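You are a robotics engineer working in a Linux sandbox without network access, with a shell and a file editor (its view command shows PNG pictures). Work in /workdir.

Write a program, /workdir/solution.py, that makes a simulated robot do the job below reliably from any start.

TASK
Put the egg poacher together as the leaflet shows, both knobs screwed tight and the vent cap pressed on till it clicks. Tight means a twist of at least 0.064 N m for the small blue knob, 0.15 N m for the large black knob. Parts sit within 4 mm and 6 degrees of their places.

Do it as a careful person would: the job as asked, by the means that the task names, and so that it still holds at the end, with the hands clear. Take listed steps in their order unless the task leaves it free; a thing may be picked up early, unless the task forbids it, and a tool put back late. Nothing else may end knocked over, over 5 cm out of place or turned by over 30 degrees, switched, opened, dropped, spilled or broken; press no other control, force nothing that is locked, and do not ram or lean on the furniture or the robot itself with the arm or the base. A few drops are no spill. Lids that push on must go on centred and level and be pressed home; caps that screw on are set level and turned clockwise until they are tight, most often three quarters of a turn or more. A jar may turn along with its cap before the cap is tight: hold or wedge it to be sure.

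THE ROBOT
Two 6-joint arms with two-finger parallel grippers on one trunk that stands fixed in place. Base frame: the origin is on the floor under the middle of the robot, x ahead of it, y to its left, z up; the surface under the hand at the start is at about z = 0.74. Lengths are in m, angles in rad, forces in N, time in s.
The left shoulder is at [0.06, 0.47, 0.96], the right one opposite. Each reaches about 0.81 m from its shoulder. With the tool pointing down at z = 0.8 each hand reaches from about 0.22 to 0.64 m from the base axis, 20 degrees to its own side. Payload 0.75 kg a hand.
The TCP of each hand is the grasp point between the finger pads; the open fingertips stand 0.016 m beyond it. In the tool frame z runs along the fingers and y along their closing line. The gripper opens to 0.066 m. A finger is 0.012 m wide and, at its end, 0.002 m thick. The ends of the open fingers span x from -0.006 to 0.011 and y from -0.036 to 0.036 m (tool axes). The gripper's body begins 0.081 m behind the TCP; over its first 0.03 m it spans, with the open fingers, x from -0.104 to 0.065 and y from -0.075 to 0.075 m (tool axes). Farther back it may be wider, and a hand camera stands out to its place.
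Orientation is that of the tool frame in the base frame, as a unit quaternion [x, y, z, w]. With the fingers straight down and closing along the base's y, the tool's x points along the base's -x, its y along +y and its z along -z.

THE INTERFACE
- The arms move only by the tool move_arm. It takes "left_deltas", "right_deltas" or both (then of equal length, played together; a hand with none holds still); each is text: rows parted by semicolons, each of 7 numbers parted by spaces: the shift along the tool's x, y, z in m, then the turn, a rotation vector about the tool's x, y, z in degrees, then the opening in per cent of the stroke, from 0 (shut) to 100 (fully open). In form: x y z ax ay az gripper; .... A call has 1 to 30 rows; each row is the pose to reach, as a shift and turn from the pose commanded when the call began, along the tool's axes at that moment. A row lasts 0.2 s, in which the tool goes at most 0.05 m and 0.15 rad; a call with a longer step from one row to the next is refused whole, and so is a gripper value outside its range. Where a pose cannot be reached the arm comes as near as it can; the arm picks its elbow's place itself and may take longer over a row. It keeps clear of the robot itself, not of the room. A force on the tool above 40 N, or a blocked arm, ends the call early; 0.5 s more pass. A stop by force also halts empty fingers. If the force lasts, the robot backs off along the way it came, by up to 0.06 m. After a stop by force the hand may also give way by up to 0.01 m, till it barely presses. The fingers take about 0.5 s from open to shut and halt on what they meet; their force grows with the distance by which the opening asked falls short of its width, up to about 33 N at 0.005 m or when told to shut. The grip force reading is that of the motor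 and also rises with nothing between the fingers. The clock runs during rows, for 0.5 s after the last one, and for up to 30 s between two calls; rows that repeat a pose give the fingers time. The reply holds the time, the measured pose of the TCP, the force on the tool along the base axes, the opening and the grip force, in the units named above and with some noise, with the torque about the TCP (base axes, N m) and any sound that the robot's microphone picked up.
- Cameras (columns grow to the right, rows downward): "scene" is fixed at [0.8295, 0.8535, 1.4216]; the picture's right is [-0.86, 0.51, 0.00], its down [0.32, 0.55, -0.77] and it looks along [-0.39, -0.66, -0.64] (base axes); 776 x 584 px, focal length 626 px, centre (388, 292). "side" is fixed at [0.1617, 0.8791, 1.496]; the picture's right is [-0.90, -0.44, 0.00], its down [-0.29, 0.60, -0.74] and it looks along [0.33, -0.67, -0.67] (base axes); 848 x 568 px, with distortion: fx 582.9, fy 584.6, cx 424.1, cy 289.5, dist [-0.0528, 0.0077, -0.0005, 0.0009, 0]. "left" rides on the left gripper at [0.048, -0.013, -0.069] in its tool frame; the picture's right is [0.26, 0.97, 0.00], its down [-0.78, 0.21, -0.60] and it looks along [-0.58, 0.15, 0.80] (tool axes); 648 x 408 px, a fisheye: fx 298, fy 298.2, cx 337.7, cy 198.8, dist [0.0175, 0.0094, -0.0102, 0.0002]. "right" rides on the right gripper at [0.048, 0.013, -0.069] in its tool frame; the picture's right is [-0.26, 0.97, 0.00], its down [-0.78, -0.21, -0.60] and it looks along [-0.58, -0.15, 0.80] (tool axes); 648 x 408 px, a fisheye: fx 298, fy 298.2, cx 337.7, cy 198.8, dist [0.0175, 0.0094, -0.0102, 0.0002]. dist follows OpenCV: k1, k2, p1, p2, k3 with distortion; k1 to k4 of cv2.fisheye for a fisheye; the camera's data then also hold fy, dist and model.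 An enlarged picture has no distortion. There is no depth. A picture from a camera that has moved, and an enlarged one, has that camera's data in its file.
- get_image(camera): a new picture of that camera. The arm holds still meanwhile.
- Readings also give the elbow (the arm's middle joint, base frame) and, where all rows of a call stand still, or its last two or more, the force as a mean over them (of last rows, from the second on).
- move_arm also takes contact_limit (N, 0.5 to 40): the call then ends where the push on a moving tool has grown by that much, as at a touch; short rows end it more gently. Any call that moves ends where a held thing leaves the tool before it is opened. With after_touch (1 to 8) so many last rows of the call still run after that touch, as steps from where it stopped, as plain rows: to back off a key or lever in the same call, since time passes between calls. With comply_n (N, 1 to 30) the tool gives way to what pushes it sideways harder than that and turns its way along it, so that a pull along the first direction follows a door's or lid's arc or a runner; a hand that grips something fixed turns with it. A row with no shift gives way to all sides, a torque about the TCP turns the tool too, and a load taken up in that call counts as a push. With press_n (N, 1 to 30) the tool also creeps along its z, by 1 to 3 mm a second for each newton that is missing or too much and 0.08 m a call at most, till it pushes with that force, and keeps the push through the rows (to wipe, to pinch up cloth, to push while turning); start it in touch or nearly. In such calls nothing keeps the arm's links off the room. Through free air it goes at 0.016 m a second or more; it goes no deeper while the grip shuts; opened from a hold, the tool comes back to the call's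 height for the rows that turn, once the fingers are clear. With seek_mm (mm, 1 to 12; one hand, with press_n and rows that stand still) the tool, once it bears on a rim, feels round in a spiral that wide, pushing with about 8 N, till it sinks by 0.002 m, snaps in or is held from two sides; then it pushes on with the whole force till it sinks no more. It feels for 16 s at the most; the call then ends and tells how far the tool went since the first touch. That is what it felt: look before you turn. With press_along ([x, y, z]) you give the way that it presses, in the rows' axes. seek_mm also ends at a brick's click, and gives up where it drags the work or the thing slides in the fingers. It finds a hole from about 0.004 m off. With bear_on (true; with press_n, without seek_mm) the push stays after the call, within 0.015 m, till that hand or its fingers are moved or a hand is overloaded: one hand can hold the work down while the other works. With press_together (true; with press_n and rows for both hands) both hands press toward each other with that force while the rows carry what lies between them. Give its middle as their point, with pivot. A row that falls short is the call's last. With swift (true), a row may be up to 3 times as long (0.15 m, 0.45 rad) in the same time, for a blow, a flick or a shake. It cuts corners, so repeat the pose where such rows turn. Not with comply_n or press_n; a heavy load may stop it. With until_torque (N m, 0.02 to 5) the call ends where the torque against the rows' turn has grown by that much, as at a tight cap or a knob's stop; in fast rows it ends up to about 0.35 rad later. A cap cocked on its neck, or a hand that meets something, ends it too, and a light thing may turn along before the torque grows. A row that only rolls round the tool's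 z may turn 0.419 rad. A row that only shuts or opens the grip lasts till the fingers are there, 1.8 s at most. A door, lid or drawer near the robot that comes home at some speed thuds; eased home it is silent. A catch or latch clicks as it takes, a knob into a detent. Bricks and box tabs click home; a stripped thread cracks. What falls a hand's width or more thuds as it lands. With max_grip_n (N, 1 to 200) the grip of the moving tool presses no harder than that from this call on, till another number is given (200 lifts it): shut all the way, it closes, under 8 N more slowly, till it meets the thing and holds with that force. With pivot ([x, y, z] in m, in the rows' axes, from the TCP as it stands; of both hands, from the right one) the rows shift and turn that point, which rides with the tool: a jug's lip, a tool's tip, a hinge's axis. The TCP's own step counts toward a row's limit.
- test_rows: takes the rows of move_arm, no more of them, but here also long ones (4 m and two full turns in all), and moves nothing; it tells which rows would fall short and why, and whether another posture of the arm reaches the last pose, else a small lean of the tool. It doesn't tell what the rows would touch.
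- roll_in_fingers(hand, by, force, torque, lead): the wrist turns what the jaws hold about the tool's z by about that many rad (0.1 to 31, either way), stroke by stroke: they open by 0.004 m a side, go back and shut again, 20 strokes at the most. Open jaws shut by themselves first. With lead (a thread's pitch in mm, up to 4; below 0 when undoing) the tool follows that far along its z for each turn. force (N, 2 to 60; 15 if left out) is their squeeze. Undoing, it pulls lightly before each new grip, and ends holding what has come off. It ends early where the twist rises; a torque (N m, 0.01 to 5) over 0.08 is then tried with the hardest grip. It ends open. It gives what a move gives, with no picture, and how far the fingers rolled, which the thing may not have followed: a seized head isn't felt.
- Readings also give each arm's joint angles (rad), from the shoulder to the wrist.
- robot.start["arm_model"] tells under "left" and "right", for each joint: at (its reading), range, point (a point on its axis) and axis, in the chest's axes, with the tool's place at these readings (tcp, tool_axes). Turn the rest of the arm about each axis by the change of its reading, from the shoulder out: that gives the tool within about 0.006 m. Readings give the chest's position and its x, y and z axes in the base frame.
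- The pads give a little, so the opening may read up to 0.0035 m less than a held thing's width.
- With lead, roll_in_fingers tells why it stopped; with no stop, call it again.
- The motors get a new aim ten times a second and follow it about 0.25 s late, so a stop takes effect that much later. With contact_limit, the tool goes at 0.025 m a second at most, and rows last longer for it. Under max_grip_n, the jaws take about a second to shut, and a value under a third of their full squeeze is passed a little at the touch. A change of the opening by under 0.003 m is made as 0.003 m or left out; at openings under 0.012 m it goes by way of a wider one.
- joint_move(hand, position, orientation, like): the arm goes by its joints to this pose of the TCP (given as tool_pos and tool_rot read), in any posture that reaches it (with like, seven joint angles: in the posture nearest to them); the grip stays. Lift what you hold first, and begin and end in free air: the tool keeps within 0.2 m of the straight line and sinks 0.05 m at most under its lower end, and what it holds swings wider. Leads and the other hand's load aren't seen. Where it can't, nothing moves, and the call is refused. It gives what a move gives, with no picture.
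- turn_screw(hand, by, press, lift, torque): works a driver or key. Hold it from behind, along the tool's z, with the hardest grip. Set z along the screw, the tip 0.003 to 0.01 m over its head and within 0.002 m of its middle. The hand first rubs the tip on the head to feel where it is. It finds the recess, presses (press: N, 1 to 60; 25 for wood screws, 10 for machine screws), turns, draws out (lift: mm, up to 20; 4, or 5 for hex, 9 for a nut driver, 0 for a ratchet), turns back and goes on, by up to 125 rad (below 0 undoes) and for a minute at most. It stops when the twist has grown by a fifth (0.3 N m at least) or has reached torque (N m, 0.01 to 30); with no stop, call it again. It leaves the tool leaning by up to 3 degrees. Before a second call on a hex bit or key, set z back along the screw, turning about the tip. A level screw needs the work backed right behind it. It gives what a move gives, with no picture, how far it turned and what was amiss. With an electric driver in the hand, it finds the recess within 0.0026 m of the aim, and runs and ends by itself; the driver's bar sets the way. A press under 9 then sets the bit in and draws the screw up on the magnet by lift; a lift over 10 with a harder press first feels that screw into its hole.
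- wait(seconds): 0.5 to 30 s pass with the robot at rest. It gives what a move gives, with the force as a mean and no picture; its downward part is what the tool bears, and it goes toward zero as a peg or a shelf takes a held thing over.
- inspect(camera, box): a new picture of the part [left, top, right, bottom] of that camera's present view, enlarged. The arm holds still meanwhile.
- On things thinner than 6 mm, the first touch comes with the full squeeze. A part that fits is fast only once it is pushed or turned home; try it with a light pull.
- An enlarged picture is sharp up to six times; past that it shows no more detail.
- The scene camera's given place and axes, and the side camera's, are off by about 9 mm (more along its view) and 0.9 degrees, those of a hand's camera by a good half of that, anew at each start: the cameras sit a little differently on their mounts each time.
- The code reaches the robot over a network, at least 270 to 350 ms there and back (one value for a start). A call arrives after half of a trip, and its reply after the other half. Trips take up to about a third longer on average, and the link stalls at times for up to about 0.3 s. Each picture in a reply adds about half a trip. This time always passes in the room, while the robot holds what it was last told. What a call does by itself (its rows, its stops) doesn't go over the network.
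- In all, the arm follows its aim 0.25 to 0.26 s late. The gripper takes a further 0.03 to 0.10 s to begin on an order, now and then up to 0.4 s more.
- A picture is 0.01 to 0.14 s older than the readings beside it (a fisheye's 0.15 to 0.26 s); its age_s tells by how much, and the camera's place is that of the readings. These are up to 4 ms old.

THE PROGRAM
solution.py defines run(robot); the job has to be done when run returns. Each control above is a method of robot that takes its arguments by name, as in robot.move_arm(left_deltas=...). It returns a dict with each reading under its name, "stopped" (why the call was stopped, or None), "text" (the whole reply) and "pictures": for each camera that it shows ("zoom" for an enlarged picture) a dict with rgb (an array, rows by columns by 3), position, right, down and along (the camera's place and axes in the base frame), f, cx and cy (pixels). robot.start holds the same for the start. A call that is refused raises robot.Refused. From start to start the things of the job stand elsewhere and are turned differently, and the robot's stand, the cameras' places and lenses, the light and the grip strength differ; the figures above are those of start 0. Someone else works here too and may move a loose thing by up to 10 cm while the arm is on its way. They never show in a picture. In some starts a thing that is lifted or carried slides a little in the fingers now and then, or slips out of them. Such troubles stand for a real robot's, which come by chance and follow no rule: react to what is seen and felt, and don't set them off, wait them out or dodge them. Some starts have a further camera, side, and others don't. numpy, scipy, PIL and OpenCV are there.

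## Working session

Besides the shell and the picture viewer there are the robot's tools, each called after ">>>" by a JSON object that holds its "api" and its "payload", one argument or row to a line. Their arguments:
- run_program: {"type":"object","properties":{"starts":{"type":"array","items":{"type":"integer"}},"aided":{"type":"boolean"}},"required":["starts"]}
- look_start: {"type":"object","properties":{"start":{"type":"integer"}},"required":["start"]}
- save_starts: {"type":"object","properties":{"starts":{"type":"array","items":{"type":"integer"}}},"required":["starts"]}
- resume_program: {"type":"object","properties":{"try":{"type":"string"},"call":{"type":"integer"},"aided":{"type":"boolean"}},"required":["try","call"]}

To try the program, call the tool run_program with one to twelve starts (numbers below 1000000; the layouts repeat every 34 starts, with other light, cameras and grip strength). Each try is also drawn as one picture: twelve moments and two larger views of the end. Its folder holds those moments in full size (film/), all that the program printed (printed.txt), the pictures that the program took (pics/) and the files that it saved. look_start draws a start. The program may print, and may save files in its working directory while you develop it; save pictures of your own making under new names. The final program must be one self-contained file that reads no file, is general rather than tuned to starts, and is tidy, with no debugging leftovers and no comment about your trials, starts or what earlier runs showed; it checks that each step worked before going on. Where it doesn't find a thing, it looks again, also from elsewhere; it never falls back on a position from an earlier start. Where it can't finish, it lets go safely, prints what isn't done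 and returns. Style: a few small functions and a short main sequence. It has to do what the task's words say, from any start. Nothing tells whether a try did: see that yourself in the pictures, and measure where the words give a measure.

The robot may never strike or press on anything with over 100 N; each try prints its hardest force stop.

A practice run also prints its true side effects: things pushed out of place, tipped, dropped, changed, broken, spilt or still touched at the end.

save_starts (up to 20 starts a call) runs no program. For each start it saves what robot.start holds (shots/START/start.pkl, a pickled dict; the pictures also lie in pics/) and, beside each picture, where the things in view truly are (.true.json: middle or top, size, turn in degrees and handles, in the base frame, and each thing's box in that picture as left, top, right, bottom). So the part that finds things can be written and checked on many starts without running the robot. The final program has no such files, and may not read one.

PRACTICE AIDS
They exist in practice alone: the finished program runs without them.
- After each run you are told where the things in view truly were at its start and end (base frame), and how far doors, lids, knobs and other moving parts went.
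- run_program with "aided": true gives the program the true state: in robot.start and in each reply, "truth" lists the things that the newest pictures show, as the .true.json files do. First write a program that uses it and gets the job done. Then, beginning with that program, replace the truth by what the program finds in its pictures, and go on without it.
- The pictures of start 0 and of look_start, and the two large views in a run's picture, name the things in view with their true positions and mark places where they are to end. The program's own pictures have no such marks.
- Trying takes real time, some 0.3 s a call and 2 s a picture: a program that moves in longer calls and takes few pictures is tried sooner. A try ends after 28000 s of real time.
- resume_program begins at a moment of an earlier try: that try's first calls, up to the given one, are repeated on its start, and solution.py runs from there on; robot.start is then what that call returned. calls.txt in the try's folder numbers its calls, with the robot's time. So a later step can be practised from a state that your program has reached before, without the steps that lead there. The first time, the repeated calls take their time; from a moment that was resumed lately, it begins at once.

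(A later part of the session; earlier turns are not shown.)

```bash
cd /workdir; cat src/d_bench.py
```

```text
# ---------------------------------------------------------------- the things on the table

SURVEY = ((0.33, 0.36, 0), (0.28, 0.10, 0), (0.44, 0.15, -20), (0.50, 0.30, -70),
          (0.54, 0.30, 20), (0.45, 0.35, 90), (0.52, 0.50, 20))
PARKING = (0.33, 0.45, 0)
TILTS = {CUP: (20, 40), COLLAR: (15,), BLUE_KNOB: (63, 90), BLACK_KNOB: (63, 90), CAP: (90,)}  # how a small part may lie (degrees)
ON_RIM = (  # how a large part may lie on the pan: its distance from the axis, its height (mm) and its tilt outward (degrees)
    (0, 52, 0), (-12, 59, 10), (-40, 55, 18), (50, 62, 0), (110, 45, 30), (145, 37, 24), (150, 54, 7), (185, 32, 19))
RELIEF = {  # x, y, radius, top (mm)
    PAN: [(102 * np.cos(yaw), 102 * np.sin(yaw), 4, 62) for yaw in YAWS], CARRIER: [(0, 0, 8, 22.5)],
    CUP: [(0, 0, 35, 29), (31.5, 0, 9, 49)], LID: [(0, 0, 60, 34), (0, 0, 7, 62), (56, 0, 10, 56.5)]}


@dataclass(eq=False)
class Thing:
    """A part as last seen. `moves` counts its moves, for it is a landmark only while it stays put."""
    part: Part
    pose: np.ndarray
    level: float = TABLE
    votes: np.ndarray = 0.0
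    moves: int = 0
    fitted: bool = False

    @property
    def xy(self):
        return self.pose[:2, 3]

    @property
    def yaw(self):
        return bearing(self.pose[:, 0])

    @property
    def place(self):
        return self.xy, self.level, self.yaw

    @property
    def top(self):
        return self.level + self.part.height * MM

    @property
    def aloft(self):
        return self.level > TABLE + 0.01

    @property
    def askew(self):
        return self.pose[2, 2] < 0.999

    @property
    def tumbled(self):
        return self.part in TIPPY and self.pose[2, 2] < 0.7

    @property
    def landmark(self):
        return self.part.name, self.moves

    @property
    def footprint(self):
        """Upright cylinders (x, y, radius, top) that enclose it."""
        handle = [[*apply(self.pose, np.array([r * MM, 0, 0]))[:2], 0.016, self.top] for r in range(115, 240, 15)]
        return np.array([[*self.xy, self.part.radius, self.top]] + handle * (self.part is PAN))

    @property
    def relief(self):
        """Cylinders for only what stands out of it, between which the fingers may reach."""
        tops = [[*apply(self.pose, np.array([x, y, 0]) * MM)[:2], r * MM, self.level + z * MM] for x, y, r, z in RELIEF.get(self.part, ())]
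        return np.vstack([*tops, self.footprint[bool(tops):]])

    def moved_to(self, xy, level, yaw):
        """Expect it at a new place, and turned about like this."""
        self.pose, self.level, self.moves = upright(xy, level, yaw), level, self.moves + 1
        firmness = 5 if self.fitted or self.part is PAN else 0.25
        self.votes = 0.02 * np.cos(YAWS - yaw) ** 15 - firmness * (abs(wrap(YAWS - yaw)) > 30 * DEG)

    def vote(self, view):
        """Let a view have its say on which way the thing is turned."""
        if self.part.period:
            nearness = min(1, 0.25 / norm(self.pose[:3, 3] - view.camera[:3, 3]))
            self.votes = self.votes + yaw_votes(view, self.part, self.pose[:3, 3]) * nearness ** 2
            if self.votes.max() > 0.06:
                self.pose = upright(self.xy, self.pose[2, 3], elected(self.votes))

    def update(self, view, fit):
        if self.askew:
            self.pose = fit.pose
            return
        self.pose = upright(fit.xy, fit.pose[2, 3], self.yaw)
        self.vote(view)
        if self.part is CARRIER and abs(wrap(fit.yaw - self.yaw, CARRIER.period)) < 3 * DEG:
            self.pose = upright(fit.xy, fit.pose[2, 3], fit.yaw)


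def gap(cylinders, others):
    """The least free distance between two sets of footprints."""
    return (norm(cylinders[:, None, :2] - others[:, :2]) - cylinders[:, 2:3] - others[:, 2]).min()


def swept(cylinders, shift):
    """The footprints that these pass through on a straight shift."""
    return np.vstack([cylinders + np.r_[share * shift, 0, 0] for share in np.linspace(0, 1, 21)])


class Bench:
    """Both arms and all the parts. `busy` is the arm over the table, `witness` the one that last saw the pan."""

    def __init__(self, robot):
        self.left, self.right = self.arms = Arm(robot, "left"), Arm(robot, "right")
        self.things, self.busy, self.witness = [], None, None
        self.places, self.room, self.reserved = np.zeros((0, 2)), np.zeros(0), np.zeros((0, 4))

    def __getitem__(self, part):
        return next(thing for thing in self.things if thing.part is part)

    @property
    def stack(self):
        return [thing for thing in self.things if thing.fitted]

    def footprints(self, spared, fine=False):
        return np.vstack([thing.relief if fine else thing.footprint for thing in self.things if thing is not spared])

    def use(self, arm):
        """Park the other arm, so that this one has the table to itself."""
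        if self.busy not in (None, arm):
            self.busy.travel(overlook(self.busy, *PARKING), opening=STROKE)
        self.busy = arm
        return arm


def overlook(arm, x, y, yaw):
    side = np.sign(arm.shoulder[1])
    return frame([x, side * y, TABLE + 0.26], rot(side * yaw * DEG * UP) @ rot([0, 10 * DEG, 0]) @ DOWN)


def sweep(bench, arm, turn):
    """Pictures of this arm's half of the table."""
    views = []
    for x, y, yaw in SURVEY:
        bench.use(arm).travel(overlook(arm, x, y, yaw + turn), opening=STROKE)
        views.append(arm.look())
    return views


def calibrate_on(arm, views):
    for _ in range(2):
        arm.sightings = []
        for view in views:
            for part, fit in find_large(view).items():
                arm.note(view, fit, (part.name, 0), TABLE)
        arm.calibrate()
        for view in views:
            arm.place_view(view)


def identify(views, parts, known=()):
    """Things for these parts, at the places that most views agree on and that nothing else claims."""
    claims, things = [], []
    for part in set(parts):
        seen = [(view, fit) for view in views for fit in find(view, part)]
        for _, first in seen:
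            near = [(view, fit) for view, fit in seen if norm(fit.xy - first.xy) < 0.025]
            claims.append((sum(credit(view, part, fit) for view, fit in near), part, near))
    for _, part, near in sorted(claims, key=lambda claim: -claim[0]):
        thing = Thing(part, np.eye(4))
        for view, fit in sorted(near, key=lambda pair: pair[1].quality):
            thing.update(view, fit)
        wanted = sum(other.part is part for other in things) < parts.count(part)
        if wanted and all(gap(thing.footprint[:1], other.footprint) > -0.02 for other in (*known, *things)):
            things.append(thing)
    return things


def map_table(views, things):
    """Places on the table and how far each lies from its edge or from anything unknown."""
    grid = np.stack(np.broadcast_arrays(*np.ix_(*(np.arange(*span, 0.01) for span in AREA.T)), TABLE), -1)
    table = sum(bare_table(view, grid) for view in views) > 0
    for x, y, radius, _ in np.vstack([thing.footprint for thing in things]):
        table |= norm(grid[..., :2] - [x, y]) < radius + 0.02
    table = cv2.morphologyEx(np.pad(table.astype(np.uint8), 3), cv2.MORPH_CLOSE, np.ones((3, 3)))
    room = cv2.distanceTransform(table, cv2.DIST_L2, 5)[3:-3, 3:-3] * 0.01
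    return grid[..., :2].reshape(-1, 2), room.ravel()


def survey(bench):
    """Calibrate both arms and find every part, looking from new stations until none is missing."""
    parts = [part for part in LARGE + SMALL for _ in range(part.count)]
    views = {arm: [] for arm in bench.arms}
    for turn in (0, 30, -30):
        for arm in bench.arms:
            views[arm] += sweep(bench, arm, turn)
            calibrate_on(arm, views[arm])
        bench.things = identify(sum(views.values(), []), parts)
        if len(bench.things) == len(parts):
            bench.places, bench.room = map_table(sum(views.values(), []), bench.things)
            return
    raise Failure("not all the parts are in sight")


def vicinity(thing, slack):
    return thing.xy + np.array([[-slack], [slack]])


def unclaimed(bench, thing, point, within=0.015):
    """Whether no other thing that looks like this one is known to stand at this point, given with or without height."""
    part = thing.part
    return all(norm(point - other.pose[:len(point), 3]) > within for other in bench.things if norm(other.xy - thing.xy) > 0.02
               and (other.part.colour is part.colour or {part, other.part} <= set(LARGE)))


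def sight(bench, arm, thing, view, slack, least=0.15):
    """Update a thing from a view in which it stands within `slack` of where it was; False if too little shows."""
    part, far = thing.part, slack > 0.01
    guess = thing.pose if thing.askew else upright(thing.xy, thing.level, thing.yaw)
    fit = fit_part(view, part, guess, min(slack, 6 * MM), not thing.askew)
    fits = [fit] if fit.match > (0.45 if far or fit.shown < 0.15 else 0.2) and fit.shown > (0.45 if far else least) else []
    if far:
        found = find(view, part, vicinity(thing, slack), thing.level, bare=not (thing.fitted or thing.aloft))
        fits += [fit for fit in found if unclaimed(bench, thing, fit.xy, max(part.radius, 0.025))]
    if not fits:
        return False
    fit = max(fits, key=lambda fit: fit.match - norm(fit.xy - thing.xy))
    if norm(fit.xy - thing.xy) > 0.02:
        thing.moved_to(fit.xy, thing.level, thing.yaw)
    if part in LARGE and fit.match > 0.4 and not (thing.askew or (part is LID and thing.aloft)):
        seen = inverse(view.camera) @ fit.pose
        arm.note(view, fit, thing.landmark, thing.level)
        arm.calibrate()
        arm.place_view(view)
        fit.pose = view.camera @ seen
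    thing.update(view, fit)
    return True


def must_see(bench, arm, thing, view, slack):
    yaw = thing.yaw
    seen = sight(bench, arm, thing, view, slack)
    thing.fitted &= seen
    if not seen or (thing.part in (PAN, CUP) and abs(wrap(thing.yaw - yaw)) > 25 * DEG):
        raise Failure(f"the {thing.part.name} is not as it was")


def shift_stack(bench, shift, spared=None):
    for thing in bench.stack:
        if thing is not spared:
            thing.pose = frame(thing.pose[:3, 3] + np.r_[shift, 0], thing.pose[:3, :3])


def sight_stack(bench, arm, view, slack):
    """Update all that is fitted from the rim of the pan or the lid, then from the collar; False if neither shows."""
    rim, collar = bench[LID if bench[LID].fitted else PAN], bench[COLLAR]
    for thing in bench.stack:
        if thing.part in SMALL and thing.top > rim.top:
            view.hide_part(thing.part, thing.pose)
    seen = False
    for mark, within, least in [(rim, slack, 0.05)] + [(collar, 2 * MM, 0.35)] * collar.fitted:
        before = mark.xy
        if sight(bench, arm, mark, view, within, least):
            shift_stack(bench, mark.xy - before, spared=mark)
            bench.witness, seen = arm, True
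    return seen


def inspect_stack(bench, arm, turn=0):
    """Find the pan anew from above, looking along its handle or swung round by `turn` degrees."""
    pan = bench[PAN]
    yaw = pan.yaw + turn * DEG
    point = np.r_[pan.xy, TABLE + 0.23] - 0.05 * heading(yaw)
    bench.use(arm).travel(arm.raised(arm.reaching(point, yaw), 0), TABLE + 0.21, STROKE)
    view = arm.look()
    if not (sight_stack(bench, arm, view, 6 * MM) or sight_stack(bench, arm, view, 0.13)):
        raise Failure("the pan is not where it was")
    if bench[LID].fitted:
        pan.pose = upright(bench[LID].xy, bench[LID].pose[2, 3] - bench[LID].level + TABLE, pan.yaw)
        pan.vote(view)
    return view


def look_at(bench, arm, thing, turn):
    """A view of a thing from above, with the camera swung round it by `turn` degrees."""
    way = np.pi if by_platform(thing.xy) else arm.outward(thing.xy)
    yaw, others = way + turn * DEG, bench.footprints(thing)
    highest = others[norm(others[:, :2] - thing.xy) < others[:, 2] + 0.08, 3].max(initial=TABLE)
    height, aside = (TABLE + 0.25 - thing.level, 0.05) if thing.part in LARGE else (0.13, 0.02)
    height = max(height, highest + 0.08 - thing.level)
    for lean in np.array([0, 10, 20, 30]) * DEG:
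        pose = backed(leaning(np.r_[thing.xy, thing.level] - aside * heading(yaw), yaw, lean, way), height / np.cos(lean))
        if arm.solve(pose) is not None:
            break
    bench.use(arm).travel(arm.raised(pose, 0), max(pose[2, 3], TABLE + 0.17), STROKE)
    return arm.look()


def postures(bench, thing, views):
    """Poses in which a small thing might rest, on the table or on others, where two views agree on something like it."""
    part = thing.part
    around = YAWS[::5 if part in TIPPY else 15]
    attitudes = [(0, 0)] + [(0, np.pi)] * (part in TIPPY) + [(yaw, tilt * DEG) for tilt in TILTS[part] for yaw in around]
    for level in TABLE + np.array([0, 15, 40, 65, 90, 115]) * MM:
        doubt = np.diag([0, 0, 0.01, 0.15, 0.15, 0]) ** 2 * (level > TABLE)
        found = np.vstack([candidates(view, part, vicinity(thing, 0.13), level) for view in views])
        for index, xy in enumerate(found):
            near = norm(found - xy) < 0.012
            if near.sum() > 1 and near.argmax() == index and unclaimed(bench, thing, np.r_[xy, level]):
                for attitude in attitudes[:None if part in TIPPY or level > TABLE else 1]:
                    yield resting(part, found[near].mean(0), *attitude, level), doubt


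def leanings(bench, thing):
    """Poses near where it was in which a large thing might lie on the pan's rim."""
    for distance, height, tilt in ON_RIM:
        for yaw in np.linspace(0, 2 * np.pi, int(abs(distance) / 7 + tilt / 2 + 1), endpoint=False):
            pose = frame(np.r_[bench[PAN].xy, TABLE + height * MM] + distance * MM * heading(yaw), tilted(yaw, tilt * DEG))
            if norm(pose[:2, 3] - thing.xy) < 0.15:
                yield pose, np.diag([0.01, 0.01, 0.005, 0.06, 0.06, 0]) ** 2


def locate(bench, thing, views, least):
    """Find how a thing rests near where it was; False if nothing there matches it by the least merit."""
    part, best, found = thing.part, least, None
    for guess, doubt in leanings(bench, thing) if part in LARGE else postures(bench, thing, views):
        pose, merit = fit_views(views, part, guess, doubt)
        merit *= 0.85 if doubt.any() else 1
        if merit > best and (pose[2, 3] < TABLE + 0.068 if part in LARGE else unclaimed(bench, thing, pose[:3, 3])):
            best, found = merit, pose
    if found is None:
        return False
    tilt = np.arccos(np.clip(found[2, 2], -1, 1))
    level = found[2, 3] + part.lowest(tilt)
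    thing.moved_to(found[:2, 3], level if level > TABLE + 0.01 else TABLE, thing.yaw)
    thing.votes = 0.0
    if tilt > max(3 * MM / part.radius, 3 * DEG):
        thing.pose = frame(found[:3, 3], tilted(bearing(found[:, 2]), tilt))
        if part is CUP:
            thing.pose = thing.pose @ upright((0, 0), 0, elected(sum(tab_votes(view.within(thing.pose), 0) for view in views)))
    return True


def lies_flat(bench, thing):
    """Whether a thing can only stand on the table, as the pan does and any large part that is clear of it."""
    return thing.part is PAN or (thing.part in LARGE and norm(thing.xy - bench[PAN].xy) > 0.2)


def examine(bench, thing, place, least):
    """Look for a loose thing from three sides near a place; False if it isn't there."""
    thing.moved_to(*place)
    arm = min(bench.arms, key=lambda arm: norm(thing.xy - arm.shoulder[:2]))
    views, seen = [], False
    for turn in (0, 70, -70):
        views.append(look_at(bench, arm, thing, turn))
        if thing.part in SMALL or lies_flat(bench, thing):
            seen |= sight(bench, arm, thing, views[-1], 0.13)
    if lies_flat(bench, thing):
        return seen
    likely = locate(bench, thing, views, least) or (thing.part is CARRIER and thing.aloft)
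    return likely and sum(sight(bench, arm, thing, view, 3 * MM) for view in views) > 0


def search(bench, thing):
    """Find a loose thing anew: near where it was, else all over the table, else on the pan."""
    last = thing.place
    if examine(bench, thing, last, 0.48):
        return
    views = [view for arm in bench.arms for view in sweep(bench, arm, 15)]
    found = identify(views, [thing.part] * 2, [other for other in bench.things if other is not thing])
    trials = [(guess.place, 0.42) for guess in found] + [(last, 0.36)]
    if thing.part is not PAN:
        trials.append(((bench[PAN].xy, TABLE, 0), 0.25 if thing.part is CUP else 0.36))
    if not any(examine(bench, thing, *trial) for trial in trials):
        thing.moved_to(*last)
        raise Failure(f"the {thing.part.name} is nowhere in sight")
```

```bash
cd /workdir; cat src/e_handling.py
```

```text
# ---------------------------------------------------------------- handling

GRIPS = {  # part: height of the grip, width between the pads (mm), pads' offset from the roll axis
    CARRIER: (9, 16, 3), LID: (52.5, 14, 3), CUP: (42, 4, 3), COLLAR: (6, 50, 3),
    BLUE_KNOB: (12, 24, 0), BLACK_KNOB: (19, 36, 0), CAP: (9, 18, 2)}
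PAD = 10.8 * MM
SHIFTS = (  # how a load may shift in the hand: along and about the tool's axes, downward, and the match it must gain
    ((1, 0.4, 1), (0.01, 0.01, 0.01), 0, 0), ((1, 0.4, 1), (0.01, 0.01, 0.01), 5, 0.03),
    ((2.5, 0.8, 2.5), (0.03, 0.12, 0.05), 0, 0.06), ((6, 2, 6), (0.07, 0.3, 0.12), 0, 0.15))
BODY = np.array([[x, y, -81] for x in (-30, 30) for y in (-75, -40, 40, 75)]
                + [[x, y, z] for x, z in ((-104, -81), (-65, -81), (65, -62), (40, -62)) for y in (-30, 0, 30)]) * MM


def gape(part):
    return min(STROKE, (GRIPS[part][1] + 20) * MM)


def pinches(thing, outward, by_rim):
    """Points at which the pads can meet on a thing, each with the direction of the squeeze.

    A cup's rim is taken beside the tab: on its near side, or on its high side if the cup is askew.
    """
    height, start = GRIPS[thing.part][0] * UP, bearing(-thing.pose[2]) if thing.askew else outward - thing.yaw
    if by_rim:
        sides = heading(start + np.arange(120, 241, 15) * DEG)
        local = [(30.5 * side + 23 * UP, side * np.cos(15 * DEG) - UP * np.sin(15 * DEG)) for side in sides if side[0] < 0.6]
    elif thing.part is CUP:
        local = [(31.5 * heading(0) + height, heading(0))]
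    else:
        local = [(height, side) for side in heading(start + np.arange(0, 180, 15) * DEG)]
    return [(apply(thing.pose, point * MM), thing.pose[:3, :3] @ squeeze) for point, squeeze in local]


def grips(arm, thing, lean, by_rim):
    """Tool poses that lean outward or toward the platform by this angle, each with the pose that the squeeze gives the thing.

    Only a cup may be tipped by the squeeze, and only away from the table; by its rim it tips but little.
    """
    for way in (arm.outward(thing.xy), np.pi)[:2 if by_platform(thing.xy, 0.13) else 1]:
        for (point, squeeze), side in product(pinches(thing, way, by_rim), (-1, 1)):
            tool = leaning(point + 4 * MM * np.sin(lean) * UP, bearing(squeeze) - side * np.pi / 2, lean, way)
            tip = np.cross(squeeze, side * tool[:3, 1])
            tip /= max(1, by_rim * norm(tip) / (8 * DEG))
            squeezed = frame(point, rot(tip)) @ frame(-point) @ thing.pose
            if norm(tip) < 3 * DEG or (thing.part is CUP and squeezed[2, 3] > thing.pose[2, 3] - 2 * MM):
                yield tool @ frame([-GRIPS[thing.part][2] * MM, 0, -PAD]), squeezed


def hand_points(tool, opening):
    fingers = [finger_corners(opening, side, length) for side in (-1, 1) for length in np.arange(0, 0.08, 0.015)]
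    return apply(tool, np.vstack(fingers + [BODY]))


def off_platform(points):
    return (points[:, ::2] - PLATFORM).max(1).min()


def clearance(bench, tool, thing):
    """How far the open hand stays from the furniture and from the things other than this one."""
    points = hand_points(tool, gape(thing.part))
    x, y, radius, top = bench.footprints(thing, fine=thing.aloft).T
    beside = norm(points[:, None, :2] - np.c_[x, y]) - radius
    body = points[-len(BODY):]
    leaflet = 0.72 + 0.3 * (body[:, 2] - TABLE) - body[:, 0] + np.maximum(0, abs(body[:, 1] - 0.2) - 0.33)
    return min(np.maximum(beside, points[:, 2:] - top).min(), body[:, 2].min() - TABLE, leaflet.min(), off_platform(points))


def reaches(arm, tool):
    """Joint angles at a tool pose if the arm has room to come and go there, also by its own reckoning; else None."""
    joints = arm.solve_all([tool, backed(tool, 0.03), lifted(tool, 0.01)])
    if joints is None or joints[:, 4].min() < 0.17 or abs(joints[:, 3]).max() > 1:
        return None
    return joints[0] if off_platform(hand_points(arm.chain(joints[0])[0], STROKE)) > 9 * MM else None


def best_grip(bench, arms, thing, most_lean, margin, suits=None, by_rim=False):
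    """The most upright grip, clear by this margin, that reaches a thing and suits its seat; or None.

    A grip is an arm, its tool's pose in the thing's frame and the held thing's pose in the tool's.
    """
    for lean in np.arange(0, most_lean + 1, 4) * DEG:
        for arm in arms:
            options = []
            for tool, squeezed in grips(arm, thing, lean, by_rim):
                q = reaches(arm, tool)
                free = -1 if q is None else clearance(bench, tool, thing)
                if free > margin and (thing.part in SMALL or q[2] > 0.55):
                    held = inverse(tool) @ squeezed
                    merit = min(free, 0.02) / 0.01 - abs(q[5]) - abs(q[3]) + min(q[2], 0.7) - 20 * thing.askew * held[2, 2]
                    options.append((merit, inverse(thing.pose) @ tool, held))
            for _, grip, held in sorted(options, key=lambda option: -option[0]):
                if suits is None or suits(arm, held):
                    return arm, grip, held
    return None


def workable(bench, arm, tool, thing, margin=6 * MM):
    return clearance(bench, tool, thing) > margin + 5 * MM and reaches(arm, tool) is not None


def slanted(part, pose, lean=38 * DEG, roll=0.0):
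    """The tool pose across a tumbled part, with the hand leaning toward the part's top."""
    axes = rot(pose[:3, 1] * lean) @ rot((bearing(pose[:, 1]) - np.pi / 2 + roll) * UP) @ DOWN
    point = apply(pose, GRIPS[part][0] * MM * UP) + 4 * MM * np.sin(lean) * UP
    return frame(point, axes) @ frame([-3.5 * MM, 0, -PAD])


def righting_grip(bench, arms, thing, margin):
    """A leaning grip that can give a tumbled thing a quarter turn, else any that can move it; or None."""
    for attitude in [()] + [(lean * DEG, roll) for lean in (0, 15, -15, 30, -30) for roll in (0, np.pi)]:
        for arm in arms:
            for spin in YAWS[::10] if thing.pose[2, 2] < -0.7 else [0]:
                pose = thing.pose @ upright((0, 0), 0, spin)
                tool = slanted(thing.part, pose, *attitude)
                if workable(bench, arm, tool, thing, margin):
                    return arm, inverse(thing.pose) @ tool, inverse(tool) @ pose
    return None


def pick(bench, thing, choose):
    """Steer the fingers round a thing and lift it a little. choose(arms) gives an arm and a grip."""
    part, choice = thing.part, choose(bench.arms)
    if choice is None:
        raise Failure(f"no grip reaches the {part.name}")
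    arm, grip, _ = choice
    for back in (0.1, 0.075, 0.05):
        above = arm.raised(backed(thing.pose @ grip, back), thing.level + (0.17 if part in LARGE else 0.13))
        if arm.solve(above) is not None:
            break
    bench.use(arm).travel(above, opening=STROKE)
    must_see(bench, arm, thing, arm.look(), 6 * MM if thing.aloft or thing.askew else 0.03)
    _, grip, held = choose([arm]) or choice
    if arm.solve(thing.pose @ grip, spare=0.1) is None:
        raise Failure(f"the {part.name} is out of reach now")
    arm.travel(arm.raised(backed(thing.pose @ grip, 0.045), 0), above[2, 3])
    must_see(bench, arm, thing, arm.look(), 5 * MM)
    arm.settle(arm.raised(backed(thing.pose @ grip, 0.045), 0), 3 * MM)
    arm.move(backed(thing.pose @ grip, 0.025), opening=gape(part))
    sight(bench, arm, thing, arm.look(), 2 * MM, 0.25)
    arm.trim(backed(thing.pose @ grip, 0.01))
    arm.settle(thing.pose @ grip)
    arm.load, arm.held = thing, inverse(arm.tool) @ thing.pose @ grip @ held
    arm.held[1, 3] = held[1, 3]
    close_on(arm, thing)
    clear = arm.raised(lifted(arm.tool, 0.02), 0)
    for _ in range(3):
        if arm.tool[2, 3] < clear[2, 3] - 8 * MM:
            arm.move(clear)
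    measure_load(arm, arm.look())
    return arm


def holds(arm, part):
    return bool(arm.read("opening") > (GRIPS[part][1] * 0.8 - 2) * MM)


def check_grip(arm, part):
    if not holds(arm, part):
        raise Failure(f"the {part.name} is not in the hand")


def close_on(arm, thing):
    arm.grip(0)
    thing.fitted &= holds(arm, thing.part)
    check_grip(arm, thing.part)


def measure_load(arm, view):
    """Measure anew how the load lies in the hand, allowing for a slide, and blank it out of the view."""
    part, guess = arm.load.part, arm.tool @ arm.held
    check_grip(arm, part)
    to_part = shift_matrix(guess[:3, 3] - apply(arm.tool, PAD * UP)) @ np.kron(np.eye(2), arm.tool[:3, :3])
    best = 0.3
    for along, about, down, cost in SHIFTS * (part is not LID):
        spread = to_part @ np.diag([*np.multiply(along, MM), *about]) ** 2 @ to_part.T + np.diag(np.eye(6)[2] * down * MM) ** 2
        fit = fit_edges(view, lambda pose: outline(part, view, pose, details=not arm.load.askew),
                        guess, spread, 4 + 6 * max(*along, down), part.rough * MM)
        if fit.match - cost > best:
            best, arm.held = fit.match - cost, inverse(arm.tool) @ fit.pose
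    view.hide_part(part, arm.tool @ arm.held)
    return view


def holding_at(arm, pose):
    """The tool pose that puts the load at this pose."""
    return pose @ inverse(arm.held)


def carry(bench, arm, pose):
    """Take the load to a pose, just high enough to clear what lies on the way."""
    now, part = arm.tool @ arm.held, arm.load.part
    width = max(part.radius, 0.04 + 0.16 * norm(arm.tool[:2, 2]))
    way = swept(np.array([[*now[:2, 3], width, 0]]), (pose - now)[:2, 3])
    tops = [cylinder[3] for cylinder in bench.footprints(arm.load) if gap(way, cylinder[None]) < 0.02]
    highest = max([PLATFORM[1] if by_platform(now[:, 3]) else TABLE, *tops])
    arm.travel(arm.raised(holding_at(arm, pose), 0), highest + 0.035 + arm.tool[2, 3] - now[2, 3])


def off(arm, pose):
    """How far the load is from this pose."""
    return (arm.tool @ arm.held - pose)[:3, 3]


def descend(arm, pose):
    """Lower the load in short steps until it is at this pose or rests on something."""
    height = off(arm, pose)[2]
    while height > -2 * MM and off(arm, pose)[2] < height + 5.5 * MM:
        height = max(height - 4 * MM, -2.5 * MM)
        arm.trim(holding_at(arm, lifted(pose, height)), learn=0)


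def release(arm):
    """Take the strain out of the arm, so that it doesn't spring, and open: a little from a cup, wide from the rest."""
    width = arm.read("opening")
    arm.bear(2)
    arm.grip(min(STROKE, width + (11 if width < 8 * MM else 26) * MM))


def withdraw(arm):
    arm.move(arm.raised(backed(arm.tool, 0.025), 0), arm.raised(backed(arm.tool, 0.05), 0))


def let_go(arm, level):
    """Leave the load where it rests."""
    pose = arm.tool @ arm.held
    arm.load.moved_to(pose[:2, 3], level, bearing(pose[:, 0]))
    release(arm)
    arm.load = None
    withdraw(arm)


def free_places(bench, arm, least_reach):
    """Clear places on the table for the load: near ones first, and those where it can be taken again upright."""
    thing, places = arm.load, bench.places
    others = np.vstack([bench.footprints(thing), bench.reserved])
    free = np.minimum(bench.room, (norm(places[:, None] - others[:, :2]) - others[:, 2]).min(1)) - thing.part.radius
    reach = norm(places - arm.shoulder[:2]) + 0.03 * (thing.part is CUP)
    cost = norm(places - thing.xy) + 4 * np.maximum(0, 0.04 - free) + 6 * np.maximum(0, reach - 0.55)
    usable = (free > 0.012) & (reach > least_reach) & (reach < 0.74) & ~by_platform(places.T)
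    return places[usable][np.argsort(cost[usable])]


def standing_poses(bench, arm):
    """Poses on the table for a load that stood upright."""
    thing, fingers = arm.load, holding_at(arm, upright((0, 0), 0))[:3, 2]
    for xy in free_places(bench, arm, max(0.3, 0.17 + 0.62 * np.arccos(min(1, -fingers[2]))))[:300]:
        for turn in (arm.outward(thing.xy) - thing.yaw, bearing(fingers)):
            yield upright(xy, TABLE, arm.outward(xy) - turn)


def righted_poses(bench, arm):
    """Poses on the table for a tumbled load: upright or nearly so, else such that the next grip can turn it."""
    thing, places = arm.load, free_places(bench, arm, 0.33)[:900:15]
    for tilt in np.array([6, 12, 90, 96, 102, 180]) * DEG:
        for xy in places:
            for pose in (resting(thing.part, xy, yaw, tilt) for yaw in YAWS[::8]):
                if tilt < 1 or workable(bench, arm, slanted(thing.part, pose), thing):
                    yield pose


def resting_place(bench, arm):
    """The load's pose and level at the best free place, or else where it came from."""
    thing = arm.load
    poses = (righted_poses if thing.tumbled else standing_poses)(bench, arm)
    pose = next((pose for pose in poses if workable(bench, arm, holding_at(arm, pose), thing)), None)
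    return (thing.pose, thing.level) if pose is None else (pose, TABLE)


def put_down(bench, arm):
    """Set the load down; choose the place anew if the load turns out to lie otherwise in the hand."""
    for _ in range(3):
        pose, level = resting_place(bench, arm)
        carry(bench, arm, lifted(pose, 0.025))
        measure_load(arm, arm.look())
        if arm.solve(holding_at(arm, pose)) is not None:
            break
    arm.settle(arm.raised(holding_at(arm, lifted(pose, 0.008)), 0), 3 * MM)
    descend(arm, frame(pose[:3, 3] + off(arm, pose) * [1, 1, 0], pose[:3, :3]))
    let_go(arm, level)


def any_grip(bench, arms, thing):
    """A grip that can move a thing: with a leaning hand if it lies far off, with little room if it lies hemmed in."""
    for margin in np.array([6, 1, -4, -12]) * MM:
        if thing.tumbled:
            choice = righting_grip(bench, arms, thing, margin)
        else:
            choice = (best_grip(bench, arms, thing, 32, margin)
                      or (thing.part is CUP and best_grip(bench, arms, thing, 56, margin, by_rim=True))
                      or best_grip(bench, arms, thing, 56, margin))
        if choice:
            return choice
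    return None


def set_aside(bench, thing):
    """Move a thing to a free place on the table within upright reach."""
    put_down(bench, pick(bench, thing, lambda arms: any_grip(bench, arms, thing)))
```

```bash
cd /workdir; cat src/f_task.py src/g_run.py
```

```text
# ---------------------------------------------------------------- the pan

WORK = np.array([0.32, 0.03])


def hook(arm, centre, pull):
    """The tool pose with open fingers against the inside of the pan's wall, on the side of the pull."""
    tip = np.r_[centre + 80 * MM * pull, TABLE + 0.036]
    pose = arm.reaching(tip + 0.016 * UP, bearing(-pull))
    return frame(tip - 0.016 * pose[:3, 2], pose[:3, :3])


def in_the_way(bench, pan):
    """The things that the pan would run into on its way to the work place."""
    bench.reserved = swept(pan.footprint, WORK - pan.xy)
    blocking = []
    for thing in bench.things:
        own = pan.footprint[:1 if thing.part is LID else None]
        closest = gap(thing.footprint, swept(own, WORK - pan.xy))
        if thing is not pan and closest < min(0.012, gap(thing.footprint, own) - 0.003):
            blocking.append(thing)
    return sorted(blocking, key=lambda thing: thing.part.radius)


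def drag_pan(bench, pan):
    """Hook the fingers into the pan and draw it to the work place."""
    pull = (WORK - pan.xy) / norm(WORK - pan.xy)
    arm = min(bench.arms, key=lambda arm: max(norm(xy + 0.08 * pull - arm.shoulder[:2]) for xy in (pan.xy, WORK)))
    bench.use(arm).travel(arm.raised(hook(arm, pan.xy, pull), TABLE + 0.19), opening=STROKE)
    must_see(bench, arm, pan, arm.look(), 0.03)
    pull = (WORK - pan.xy) / norm(WORK - pan.xy)
    start = hook(arm, pan.xy - 0.012 * pull, pull)
    arm.move(arm.raised(lifted(start, 0.045), 0), start, opening=0.03)
    arm.move(hook(arm, WORK - min(0.01, norm(WORK - pan.xy)) * pull, pull), speed=0.3)
    arm.trim(hook(arm, WORK, pull), learn=0)
    end = hook(arm, WORK - 0.012 * pull, pull)
    arm.move(end, arm.raised(end, TABLE + 0.08))
    arm.move(arm.raised(end, TABLE + 0.19), opening=STROKE)
    pan.moved_to(WORK, TABLE, pan.yaw)
    must_see(bench, arm, pan, arm.look(), 0.06)


def bring_pan(bench, pan):
    """Clear the way and bring the pan to where both hands can work upright."""
    for _ in range(4):
        if norm(WORK - pan.xy) < 8 * MM:
            pan.fitted = True
            return
        for thing in in_the_way(bench, pan):
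            persist(bench, thing, set_aside)
        drag_pan(bench, pan)
    raise Failure("the pan doesn't come to the work place")


# ---------------------------------------------------------------- assembly

SEATS = {  # part: what it sits on, its foot's distance from that one's axis and its height on it, its way in (mm)
    CARRIER: (PAN, 0, 46, 16), BLUE_KNOB: (CARRIER, 0, 14.5, 8), CUP: (CARRIER, 56, -23.5, 26),
    LID: (PAN, 0, 56, 6), COLLAR: (LID, 0, 46, 16), BLACK_KNOB: (LID, 0, 54, 8), CAP: (VENT, 0, 48.5, 8)}
TWISTS = {BLUE_KNOB: 0.064, BLACK_KNOB: 0.15}
MOST_LEAN = {CUP: 32, BLUE_KNOB: 0, BLACK_KNOB: 0}
TRIES = 8


def seats(bench, part):
    """The poses that the part may end in."""
    base, radius, height, _ = SEATS[part]
    if part is CUP:
        poses = [upright(heading(turn) * radius * MM, height * MM, turn) for turn in np.arange(45, 360, 90) * DEG]
    else:
        poses = [upright((0, 0), height * MM, turn) for turn in np.arange(0, 6.28, part.period or 10 * DEG)]
    taken = [thing.xy for thing in bench.stack if thing.part is part]
    return [pose for pose in bench[base].pose @ np.array(poses) if all(norm(xy - pose[:2, 3]) > 0.03 for xy in taken)]


def seat_level(bench, part):
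    base, _, height, _ = SEATS[part]
    return bench[base].level + height * MM


def over_seat(bench, part, xy):
    ready = any(thing.part is SEATS[part][0] for thing in bench.stack)
    return ready and any(norm(seat[:2, 3] - xy) < 0.025 for seat in seats(bench, part))


def tipped(arm, pose, lean):
    """A pose leaning a little toward the shoulder, which lengthens the arm's reach."""
    return nudged(pose, np.r_[0, 0, 0, np.cross(heading(arm.outward(pose[:, 3])), UP) * lean])


def awkwardness(bench, arm, part, seat, tool, roll):
    """Cups fill the left side first, the cap keeps the lid's middle in view and knobs need room to turn."""
    if part is CUP:
        over = arm.load is not None and norm(off(arm, seat)[:2]) < 0.035
        return -norm(seat[:2, 3] - bench.right.shoulder[:2]) - over
    if part is CAP:
        return -tool[:3, 0] @ bench[VENT].pose[:3, 0]
    return abs(roll + ROLL) if part in TWISTS else abs(roll)


def best_seat(bench, arm, part, held):
    """The seat that suits a part held like this best; None if none is in reach."""
    options = []
    for seat in seats(bench, part):
        for lean in np.array([0, 3, 6] if part is CUP else [0]) * DEG:
            pose = tipped(arm, seat, lean)
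            tool = pose @ inverse(held)
            joints = arm.solve_all([tool, lifted(tool, (SEATS[part][3] + 5) * MM)])
            if joints is not None and tool[2, 2] < -np.cos(24 * DEG):
                options.append((awkwardness(bench, arm, part, seat, tool, joints[0] @ arm.clockwise), len(options), pose))
                break
    return min(options)[2] if options else None


def seat_grip(bench, arms, thing):
    """A grip on a thing that also reaches its seat, or None."""
    return best_grip(bench, arms, thing, MOST_LEAN.get(thing.part, 20), -0.02 if thing.aloft else 6 * MM,
                     lambda arm, held: best_seat(bench, arm, thing.part, held) is not None)


def fetch(bench, thing):
    """Take a thing in a grip that also reaches its seat; first bring it nearer if there is no such grip."""
    for _ in range(4):
        choice = seat_grip(bench, bench.arms, thing)
        if choice:
            break
        set_aside(bench, thing)
    if choice and thing.part in LARGE:
        for turn in (90, 0):
            inspect_stack(bench, choice[0], turn)
    elif choice and choice[0] is not bench.witness:
        inspect_stack(bench, choice[0])
    return pick(bench, thing, lambda arms: seat_grip(bench, arms, thing))


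def sight_base(bench, arm, part, view):
    """Update what a part sits on, and with it all that is fitted; False if the view doesn't tell where that is."""
    base = bench[SEATS[part][0]]
    seen = sight_stack(bench, arm, view, 3 * MM)
    if base.part is CARRIER:
        base.vote(view)
        return sight(bench, arm, base, view, 2 * MM) or seen
    return sight(bench, arm, base, view, 3 * MM, 0.35) if base.part is VENT else seen


def seat_of_load(bench, arm, within=1.0):
    seat = best_seat(bench, arm, arm.load.part, arm.held)
    if seat is None or norm(off(arm, seat)[:2]) > within:
        raise Failure(f"the seat of the {arm.load.part.name} is out of reach")
    return seat


def offer(bench, arm):
    """Hold the load just above the way in to its seat, steered by the camera; returns the seat's pose."""
    part = arm.load.part
    base, way_in = bench[SEATS[part][0]], SEATS[part][3] * MM
    seen = part in LARGE
    if seen:
        shift_stack(bench, arm.landmarks.get(base.landmark, base.xy) - base.xy)
    carry(bench, arm, lifted(seat_of_load(bench, arm), way_in + 0.025))
    for height in (0.009, 0.004):
        view = measure_load(arm, arm.look())
        seen |= part in SMALL and sight_base(bench, arm, part, view)
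        seat = seat_of_load(bench, arm, 0.05)
        arm.settle(holding_at(arm, lifted(seat, way_in + height)), 0.7 * MM)
    if not seen:
        raise Failure(f"the {base.part.name} doesn't show")
    return seat


def sink(arm, newtons):
    """Bear down until the hand sinks no more."""
    for _ in range(5):
        before = arm.tool[2, 3]
        arm.bear(newtons)
        if arm.tool[2, 3] > before - 1.5 * MM:
            return


def feel_in(arm, seat, width):
    """Bear lightly on the load and feel round its seat for the way in."""
    sink(arm, 4)
    arm.stir(-off(arm, seat)[:2], width)
    sink(arm, 4)


def is_down(arm, seat):
    """Whether the load has gone into its seat, and not just up between the fingers."""
    part = arm.load.part
    depth = (2.2 if part is CAP else 3.2) * MM
    if part in (COLLAR, CAP) and off(arm, seat)[2] < depth:
        measure_load(arm, arm.look())
        depth = 4.5 * MM
    return off(arm, seat)[2] < depth or "snap" in arm.heard


def lower(bench, arm, seat):
    """Lower the load into its seat, feeling round where it catches; True if it is down.

    The lid is left to sink the last bit by itself, so that the hand doesn't shake the cups through it.
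    """
    part = arm.load.part
    seat = lifted(seat, 5.5 * MM * (part is LID))
    descend(arm, seat)
    for width in (3.5, 5) if part is CAP else (4, 6, 8):
        if is_down(arm, seat):
            return True
        feel_in(arm, seat, width * MM)
    return is_down(arm, seat)


def on_stud(bench, arm):
    """Whether the held knob stays on its stud's axis while the waist pushes it to either side."""
    part, offsets = arm.load.part, []
    push = np.eye(6)[0] * (4 * MM / arm.reach(arm.q) + arm.play(arm.q)[0] / 2)
    for change in (push, -2 * push):
        arm.glide(change, 3)
        sight_base(bench, arm, part, measure_load(arm, arm.look()))
        offsets.append(off(arm, bench[SEATS[part][0]].pose)[:2])
    arm.glide(push, 3)
    return norm(offsets).max() < 4.5 * MM and norm(offsets[0] - offsets[1]) < 3.5 * MM


def start_thread(bench, arm, seat):
    """Set a knob on its stud and give it a first turn; True if it has caught, else it is turned back."""
    descend(arm, lifted(seat, 6 * MM))
    feel_in(arm, seat, 3.5 * MM)
    if off(arm, seat)[2] > 8.5 * MM:
        feel_in(arm, seat, 6 * MM)
    if off(arm, seat)[2] > 10 * MM:
        return False
    arm.bear(10)
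    before = arm.q @ arm.clockwise
    arm.roll(2 * ROLL, until_torque=0.1)
    arm.bear(2)
    caught = on_stud(bench, arm)
    if not caught:
        arm.roll(before - arm.q @ arm.clockwise - 0.1)
    return caught


def set_in(bench, arm):
    """Bring the load into its seat, offering it anew where it misses; returns the seat's pose."""
    part, arm.heard = arm.load.part, ""
    for _ in range(3):
        seat = offer(bench, arm)
        if (start_thread if part in TWISTS else lower)(bench, arm, seat):
            return seat
    raise Failure(f"the {part.name} doesn't go in")


def check_seated(bench, arm, thing):
    """Look from above whether a thing sits in its place."""
    part = thing.part
    arm.move(arm.raised(arm.tool, max(thing.level + 0.11, TABLE + 0.2)), opening=STROKE)
    view = arm.look()
    must_see(bench, arm, thing, view, 3 * MM)
    view.hide_part(part, thing.pose)
    sight_base(bench, arm, part, view)
    if min(norm(seat[:2, 3] - thing.xy) for seat in seats(bench, part)) > (14 if part is LID else 8) * MM:
        raise Failure(f"the {part.name} doesn't sit in its place")


def stirred_up(bench):
    for thing in bench.stack:
        thing.moved_to(*thing.place)


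def install(bench, thing):
    if not atop_stud(bench, thing):
        set_in(bench, fetch(bench, thing))
    elif not retake(bench, thing):
        set_in(bench, bench.busy)
    arm = bench.busy
    flats = bearing(arm.tool[:, 0])
    let_go(arm, seat_level(bench, thing.part))
    stirred_up(bench)
    if thing.part in TWISTS:
        thing.moved_to(bench[SEATS[thing.part][0]].xy, thing.level, flats)
    else:
        check_seated(bench, arm, thing)
    thing.fitted = True


# ---------------------------------------------------------------- the knobs and the cap

def knob_grip(arm, knob, way=1):
    """The upright tool pose on a knob's flats with the most room to turn this way; None if there is none."""
    height = knob.level + (GRIPS[knob.part][0] + 1) * MM + PAD
    tools = [upright(knob.xy, height, knob.yaw + turn) @ frame(0, DOWN) for turn in np.arange(0, 360, 90) * DEG]
    tools = [tool for tool in tools if arm.solve_all([tool]) is not None]
    return min(tools, key=lambda tool: way * arm.solve(tool) @ arm.clockwise, default=None)


def approach_knob(bench, knob, way=1):
    """Bring an open hand over a knob on its stud."""
    arm = next((arm for arm in (bench.busy, *bench.arms) if knob_grip(arm, knob) is not None), None)
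    if arm is None:
        raise Failure(f"the {knob.part.name} is out of reach")
    if arm is not bench.witness:
        inspect_stack(bench, arm)
    bench.use(arm).travel(arm.raised(lifted(knob_grip(arm, knob, way), 0.045), 0), opening=STROKE)
    base = bench[SEATS[knob.part][0]]
    if not sight_base(bench, arm, knob.part, arm.look()):
        raise Failure(f"the {base.part.name} doesn't show")
    knob.moved_to(base.xy, knob.level, knob.yaw)
    return arm


def take_knob(arm, knob, way=1):
    tool = knob_grip(arm, knob, way)
    if tool is None:
        raise Failure(f"the {knob.part.name} is out of reach")
    arm.move(tool)
    arm.settle(tool, 1.5 * MM)
    close_on(arm, knob)


def atop_stud(bench, thing):
    return (thing.part in TWISTS and over_seat(bench, thing.part, thing.xy)
            and thing.level > seat_level(bench, thing.part) - 3 * MM and not thing.askew)


def retake(bench, knob):
    """Take a knob that has fallen on its stud without lifting it, and give it a first turn; True if it has caught."""
    knob.level = seat_level(bench, knob.part)
    arm = approach_knob(bench, knob)
    take_knob(arm, knob)
    arm.load, arm.held = knob, inverse(arm.tool) @ lifted(knob.pose, 6 * MM)
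    measure_load(arm, arm.look())
    return start_thread(bench, arm, knob.pose)


def turn_knob(bench, knob, angle, newtons, **options):
    """Take a knob, turn it clockwise while bearing on it, and open again; True if nothing stopped it."""
    arm = bench.busy
    take_knob(arm, knob, np.sign(angle))
    arm.bear(newtons)
    free = arm.roll(angle, **options)
    release(arm)
    shift_stack(bench, arm.tool[:2, 3] - knob.xy)
    knob.moved_to(knob.xy, knob.level, bearing(arm.tool[:, 0]))
    return free


def tighten(bench, knob):
    """Turn a knob slowly, bearing on it so that the work doesn't turn along; True if it is tight."""
    return not turn_knob(bench, knob, 1.2, 20, until_torque=TWISTS[knob.part] + 0.17)


def screw_tight(bench, knob):
    arm = approach_knob(bench, knob)
    for _ in range(16):
        if not turn_knob(bench, knob, 2 * ROLL, 12, until_torque=0.07) and tighten(bench, knob):
            withdraw(arm)
            return
    raise Failure(f"the {knob.part.name} doesn't get tight")


def skew(bench, knob):
    """How far the part under a knob is turned from the pan's handle."""
    base = bench[SEATS[knob.part][0]]
    stirred_up(bench)
    base.votes = 0.0
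    for turn in (30, -30):
        sight_base(bench, bench.busy, knob.part, inspect_stack(bench, bench.busy, turn))
    return wrap(base.yaw - bench[PAN].yaw, base.part.period)


def fasten(bench, knob):
    """Screw a knob tight; then, with its weight taken off, turn the part under it until it lines up with the handle."""
    screw_tight(bench, knob)
    for _ in range(4):
        angle = skew(bench, knob)
        if abs(angle) < 2.5 * DEG:
            return
        arm = approach_knob(bench, knob, np.sign(angle))
        turn_knob(bench, knob, angle, -4)
        if not tighten(bench, knob):
            raise Failure(f"the {knob.part.name} has come loose")
        withdraw(arm)
    raise Failure(f"the {SEATS[knob.part][0].name} doesn't line up with the handle")


def fingertips_on(arm, cap):
    """The tool pose with the shut fingertips on the middle of the cap's top."""
    top = cap.pose[:3, 3] + CAP.height * MM * UP
    axes = arm.reaching(top + 0.016 * UP, bearing(-arm.tool[:, 0]))[:3, :3]
    return frame(top, axes) @ frame(-finger_corners(0, 1, 0)[:2].mean(0))


def press_home(bench, cap):
    """Unless the cap has snapped on already, press on its top ever harder until it does."""
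    arm = bench.busy
    if "snap" in arm.heard:
        return
    for height in (0.05, 0.02):
        arm.travel(arm.raised(lifted(fingertips_on(arm, cap), height), 0), opening=STROKE)
        view = arm.look()
        if not sight(bench, arm, cap, view, 3 * MM):
            must_see(bench, arm, cap, view, 0.02)
    arm.grip(0)
    arm.settle(lifted(fingertips_on(arm, cap), 4 * MM))
    arm.trim(fingertips_on(arm, cap), learn=0)
    for newtons in range(5, 50, 5):
        if "snap" not in arm.heard:
            sink(arm, newtons)
    arm.bear(0)
    withdraw(arm)
    if "snap" not in arm.heard:
        raise Failure("the vent cap doesn't click")


# ---------------------------------------------------------------- the job

def note_fall(bench, arm):
    """Expect a load that has left the hand right below it: in its seat if it was over that, else on the table."""
    thing, pose = arm.load, arm.tool @ arm.held
    level = seat_level(bench, thing.part) if over_seat(bench, thing.part, pose[:2, 3]) else TABLE
    thing.moved_to(pose[:2, 3], level, bearing(pose[:, 0]))


def free_hand(bench):
    """Set down what the busy hand still holds and raise the open hand."""
    arm = bench.busy
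    for _ in range(2):
        if arm.load and holds(arm, arm.load.part):
            with suppress(Failure):
                put_down(bench, arm)
    if arm.load:
        note_fall(bench, arm)
    if arm.asked == 0:
        release(arm)
    arm.load = None
    arm.move(arm.raised(arm.tool, TABLE + 0.2))


def recover(bench, thing):
    """Free the hand and find a thing anew; stand it on the table if it lies askew or astray on others."""
    was_held = bench.busy.load is thing
    free_hand(bench)
    bench.witness = None
    if thing.fitted or (was_held and atop_stud(bench, thing)):
        inspect_stack(bench, bench.busy)
        return
    for _ in range(5):
        search(bench, thing)
        if not thing.askew and (not thing.aloft or over_seat(bench, thing.part, thing.xy)):
            return
        set_aside(bench, thing)
    raise Failure(f"the {thing.part.name} doesn't stand up")


def persist(bench, thing, step):
    """Try a step on a thing several times, recovering after each failure."""
    for attempt in range(TRIES):
        try:
            if attempt:
                recover(bench, thing)
            return step(bench, thing)
        except Failure as trouble:
            print(f"Trying again, as {trouble}.")
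    raise Failure(f"the {thing.part.name} could not be handled")


def turned_cups(bench, _):
    """The cups in the carrier whose tabs don't point along the diagonals of their square."""
    arm, cups = bench.busy, [thing for thing in bench.stack if thing.part is CUP]
    stirred_up(bench)
    for turn in (90, 0):
        view = arm.view_of(inspect_stack(bench, arm, turn).lens)
        for cup in cups:
            sight(bench, arm, cup, view, 2 * MM)
    spokes = np.array([cup.xy for cup in cups]) - np.mean([cup.xy for cup in cups], 0)
    diagonal = bearing(heading(4 * bearing(spokes.T)).sum(0)) / 4
    return [cup for cup in cups if cup.votes.max() > 0.5 and abs(wrap(cup.yaw - diagonal, CARRIER.period)) > 4.5 * DEG]


def straighten_cups(bench):
    """Set turned cups in anew, as far as the fingers get at their tabs."""
    for cup in persist(bench, bench[CARRIER], turned_cups):
        cup.fitted = False
        if seat_grip(bench, bench.arms, cup):
            persist(bench, cup, assemble)
        cup.fitted = True


def in_order(bench, parts):
    return [thing for part in parts
            for thing in sorted(bench.things, key=lambda thing: norm(thing.xy - bench.left.shoulder[:2])) if thing.part is part]


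def assemble(bench, thing):
    """Set a thing in its seat, unless it is there already, and make it fast."""
    if thing.part is CAP and bench.things[-1].part is not VENT:
        lid = bench[LID]
        bench.things.append(Thing(VENT, lid.pose @ frame([56 * MM, 0, 0]), lid.level, fitted=True))
    if not thing.fitted:
        install(bench, thing)
    if thing.part in TWISTS:
        fasten(bench, thing)
    elif thing.part is CAP:
        press_home(bench, thing)


def run(robot):
    bench = Bench(robot)
    try:
        survey(bench)
        persist(bench, bench[PAN], bring_pan)
        for thing in in_order(bench, SEATS):
            if thing.part is LID:
                straighten_cups(bench)
            persist(bench, thing, assemble)
        print("The egg poacher is put together.")
    except Failure as trouble:
        missing = [thing.part.name for thing in bench.things if not thing.fitted]
        print(f"Not done, as {trouble}. Not fitted: {', '.join(missing) or 'nothing'}.")
    try:
        free_hand(bench)
        bench.use(None)
    except Failure as trouble:
        print(f"The hand is not clear, as {trouble}.")
```

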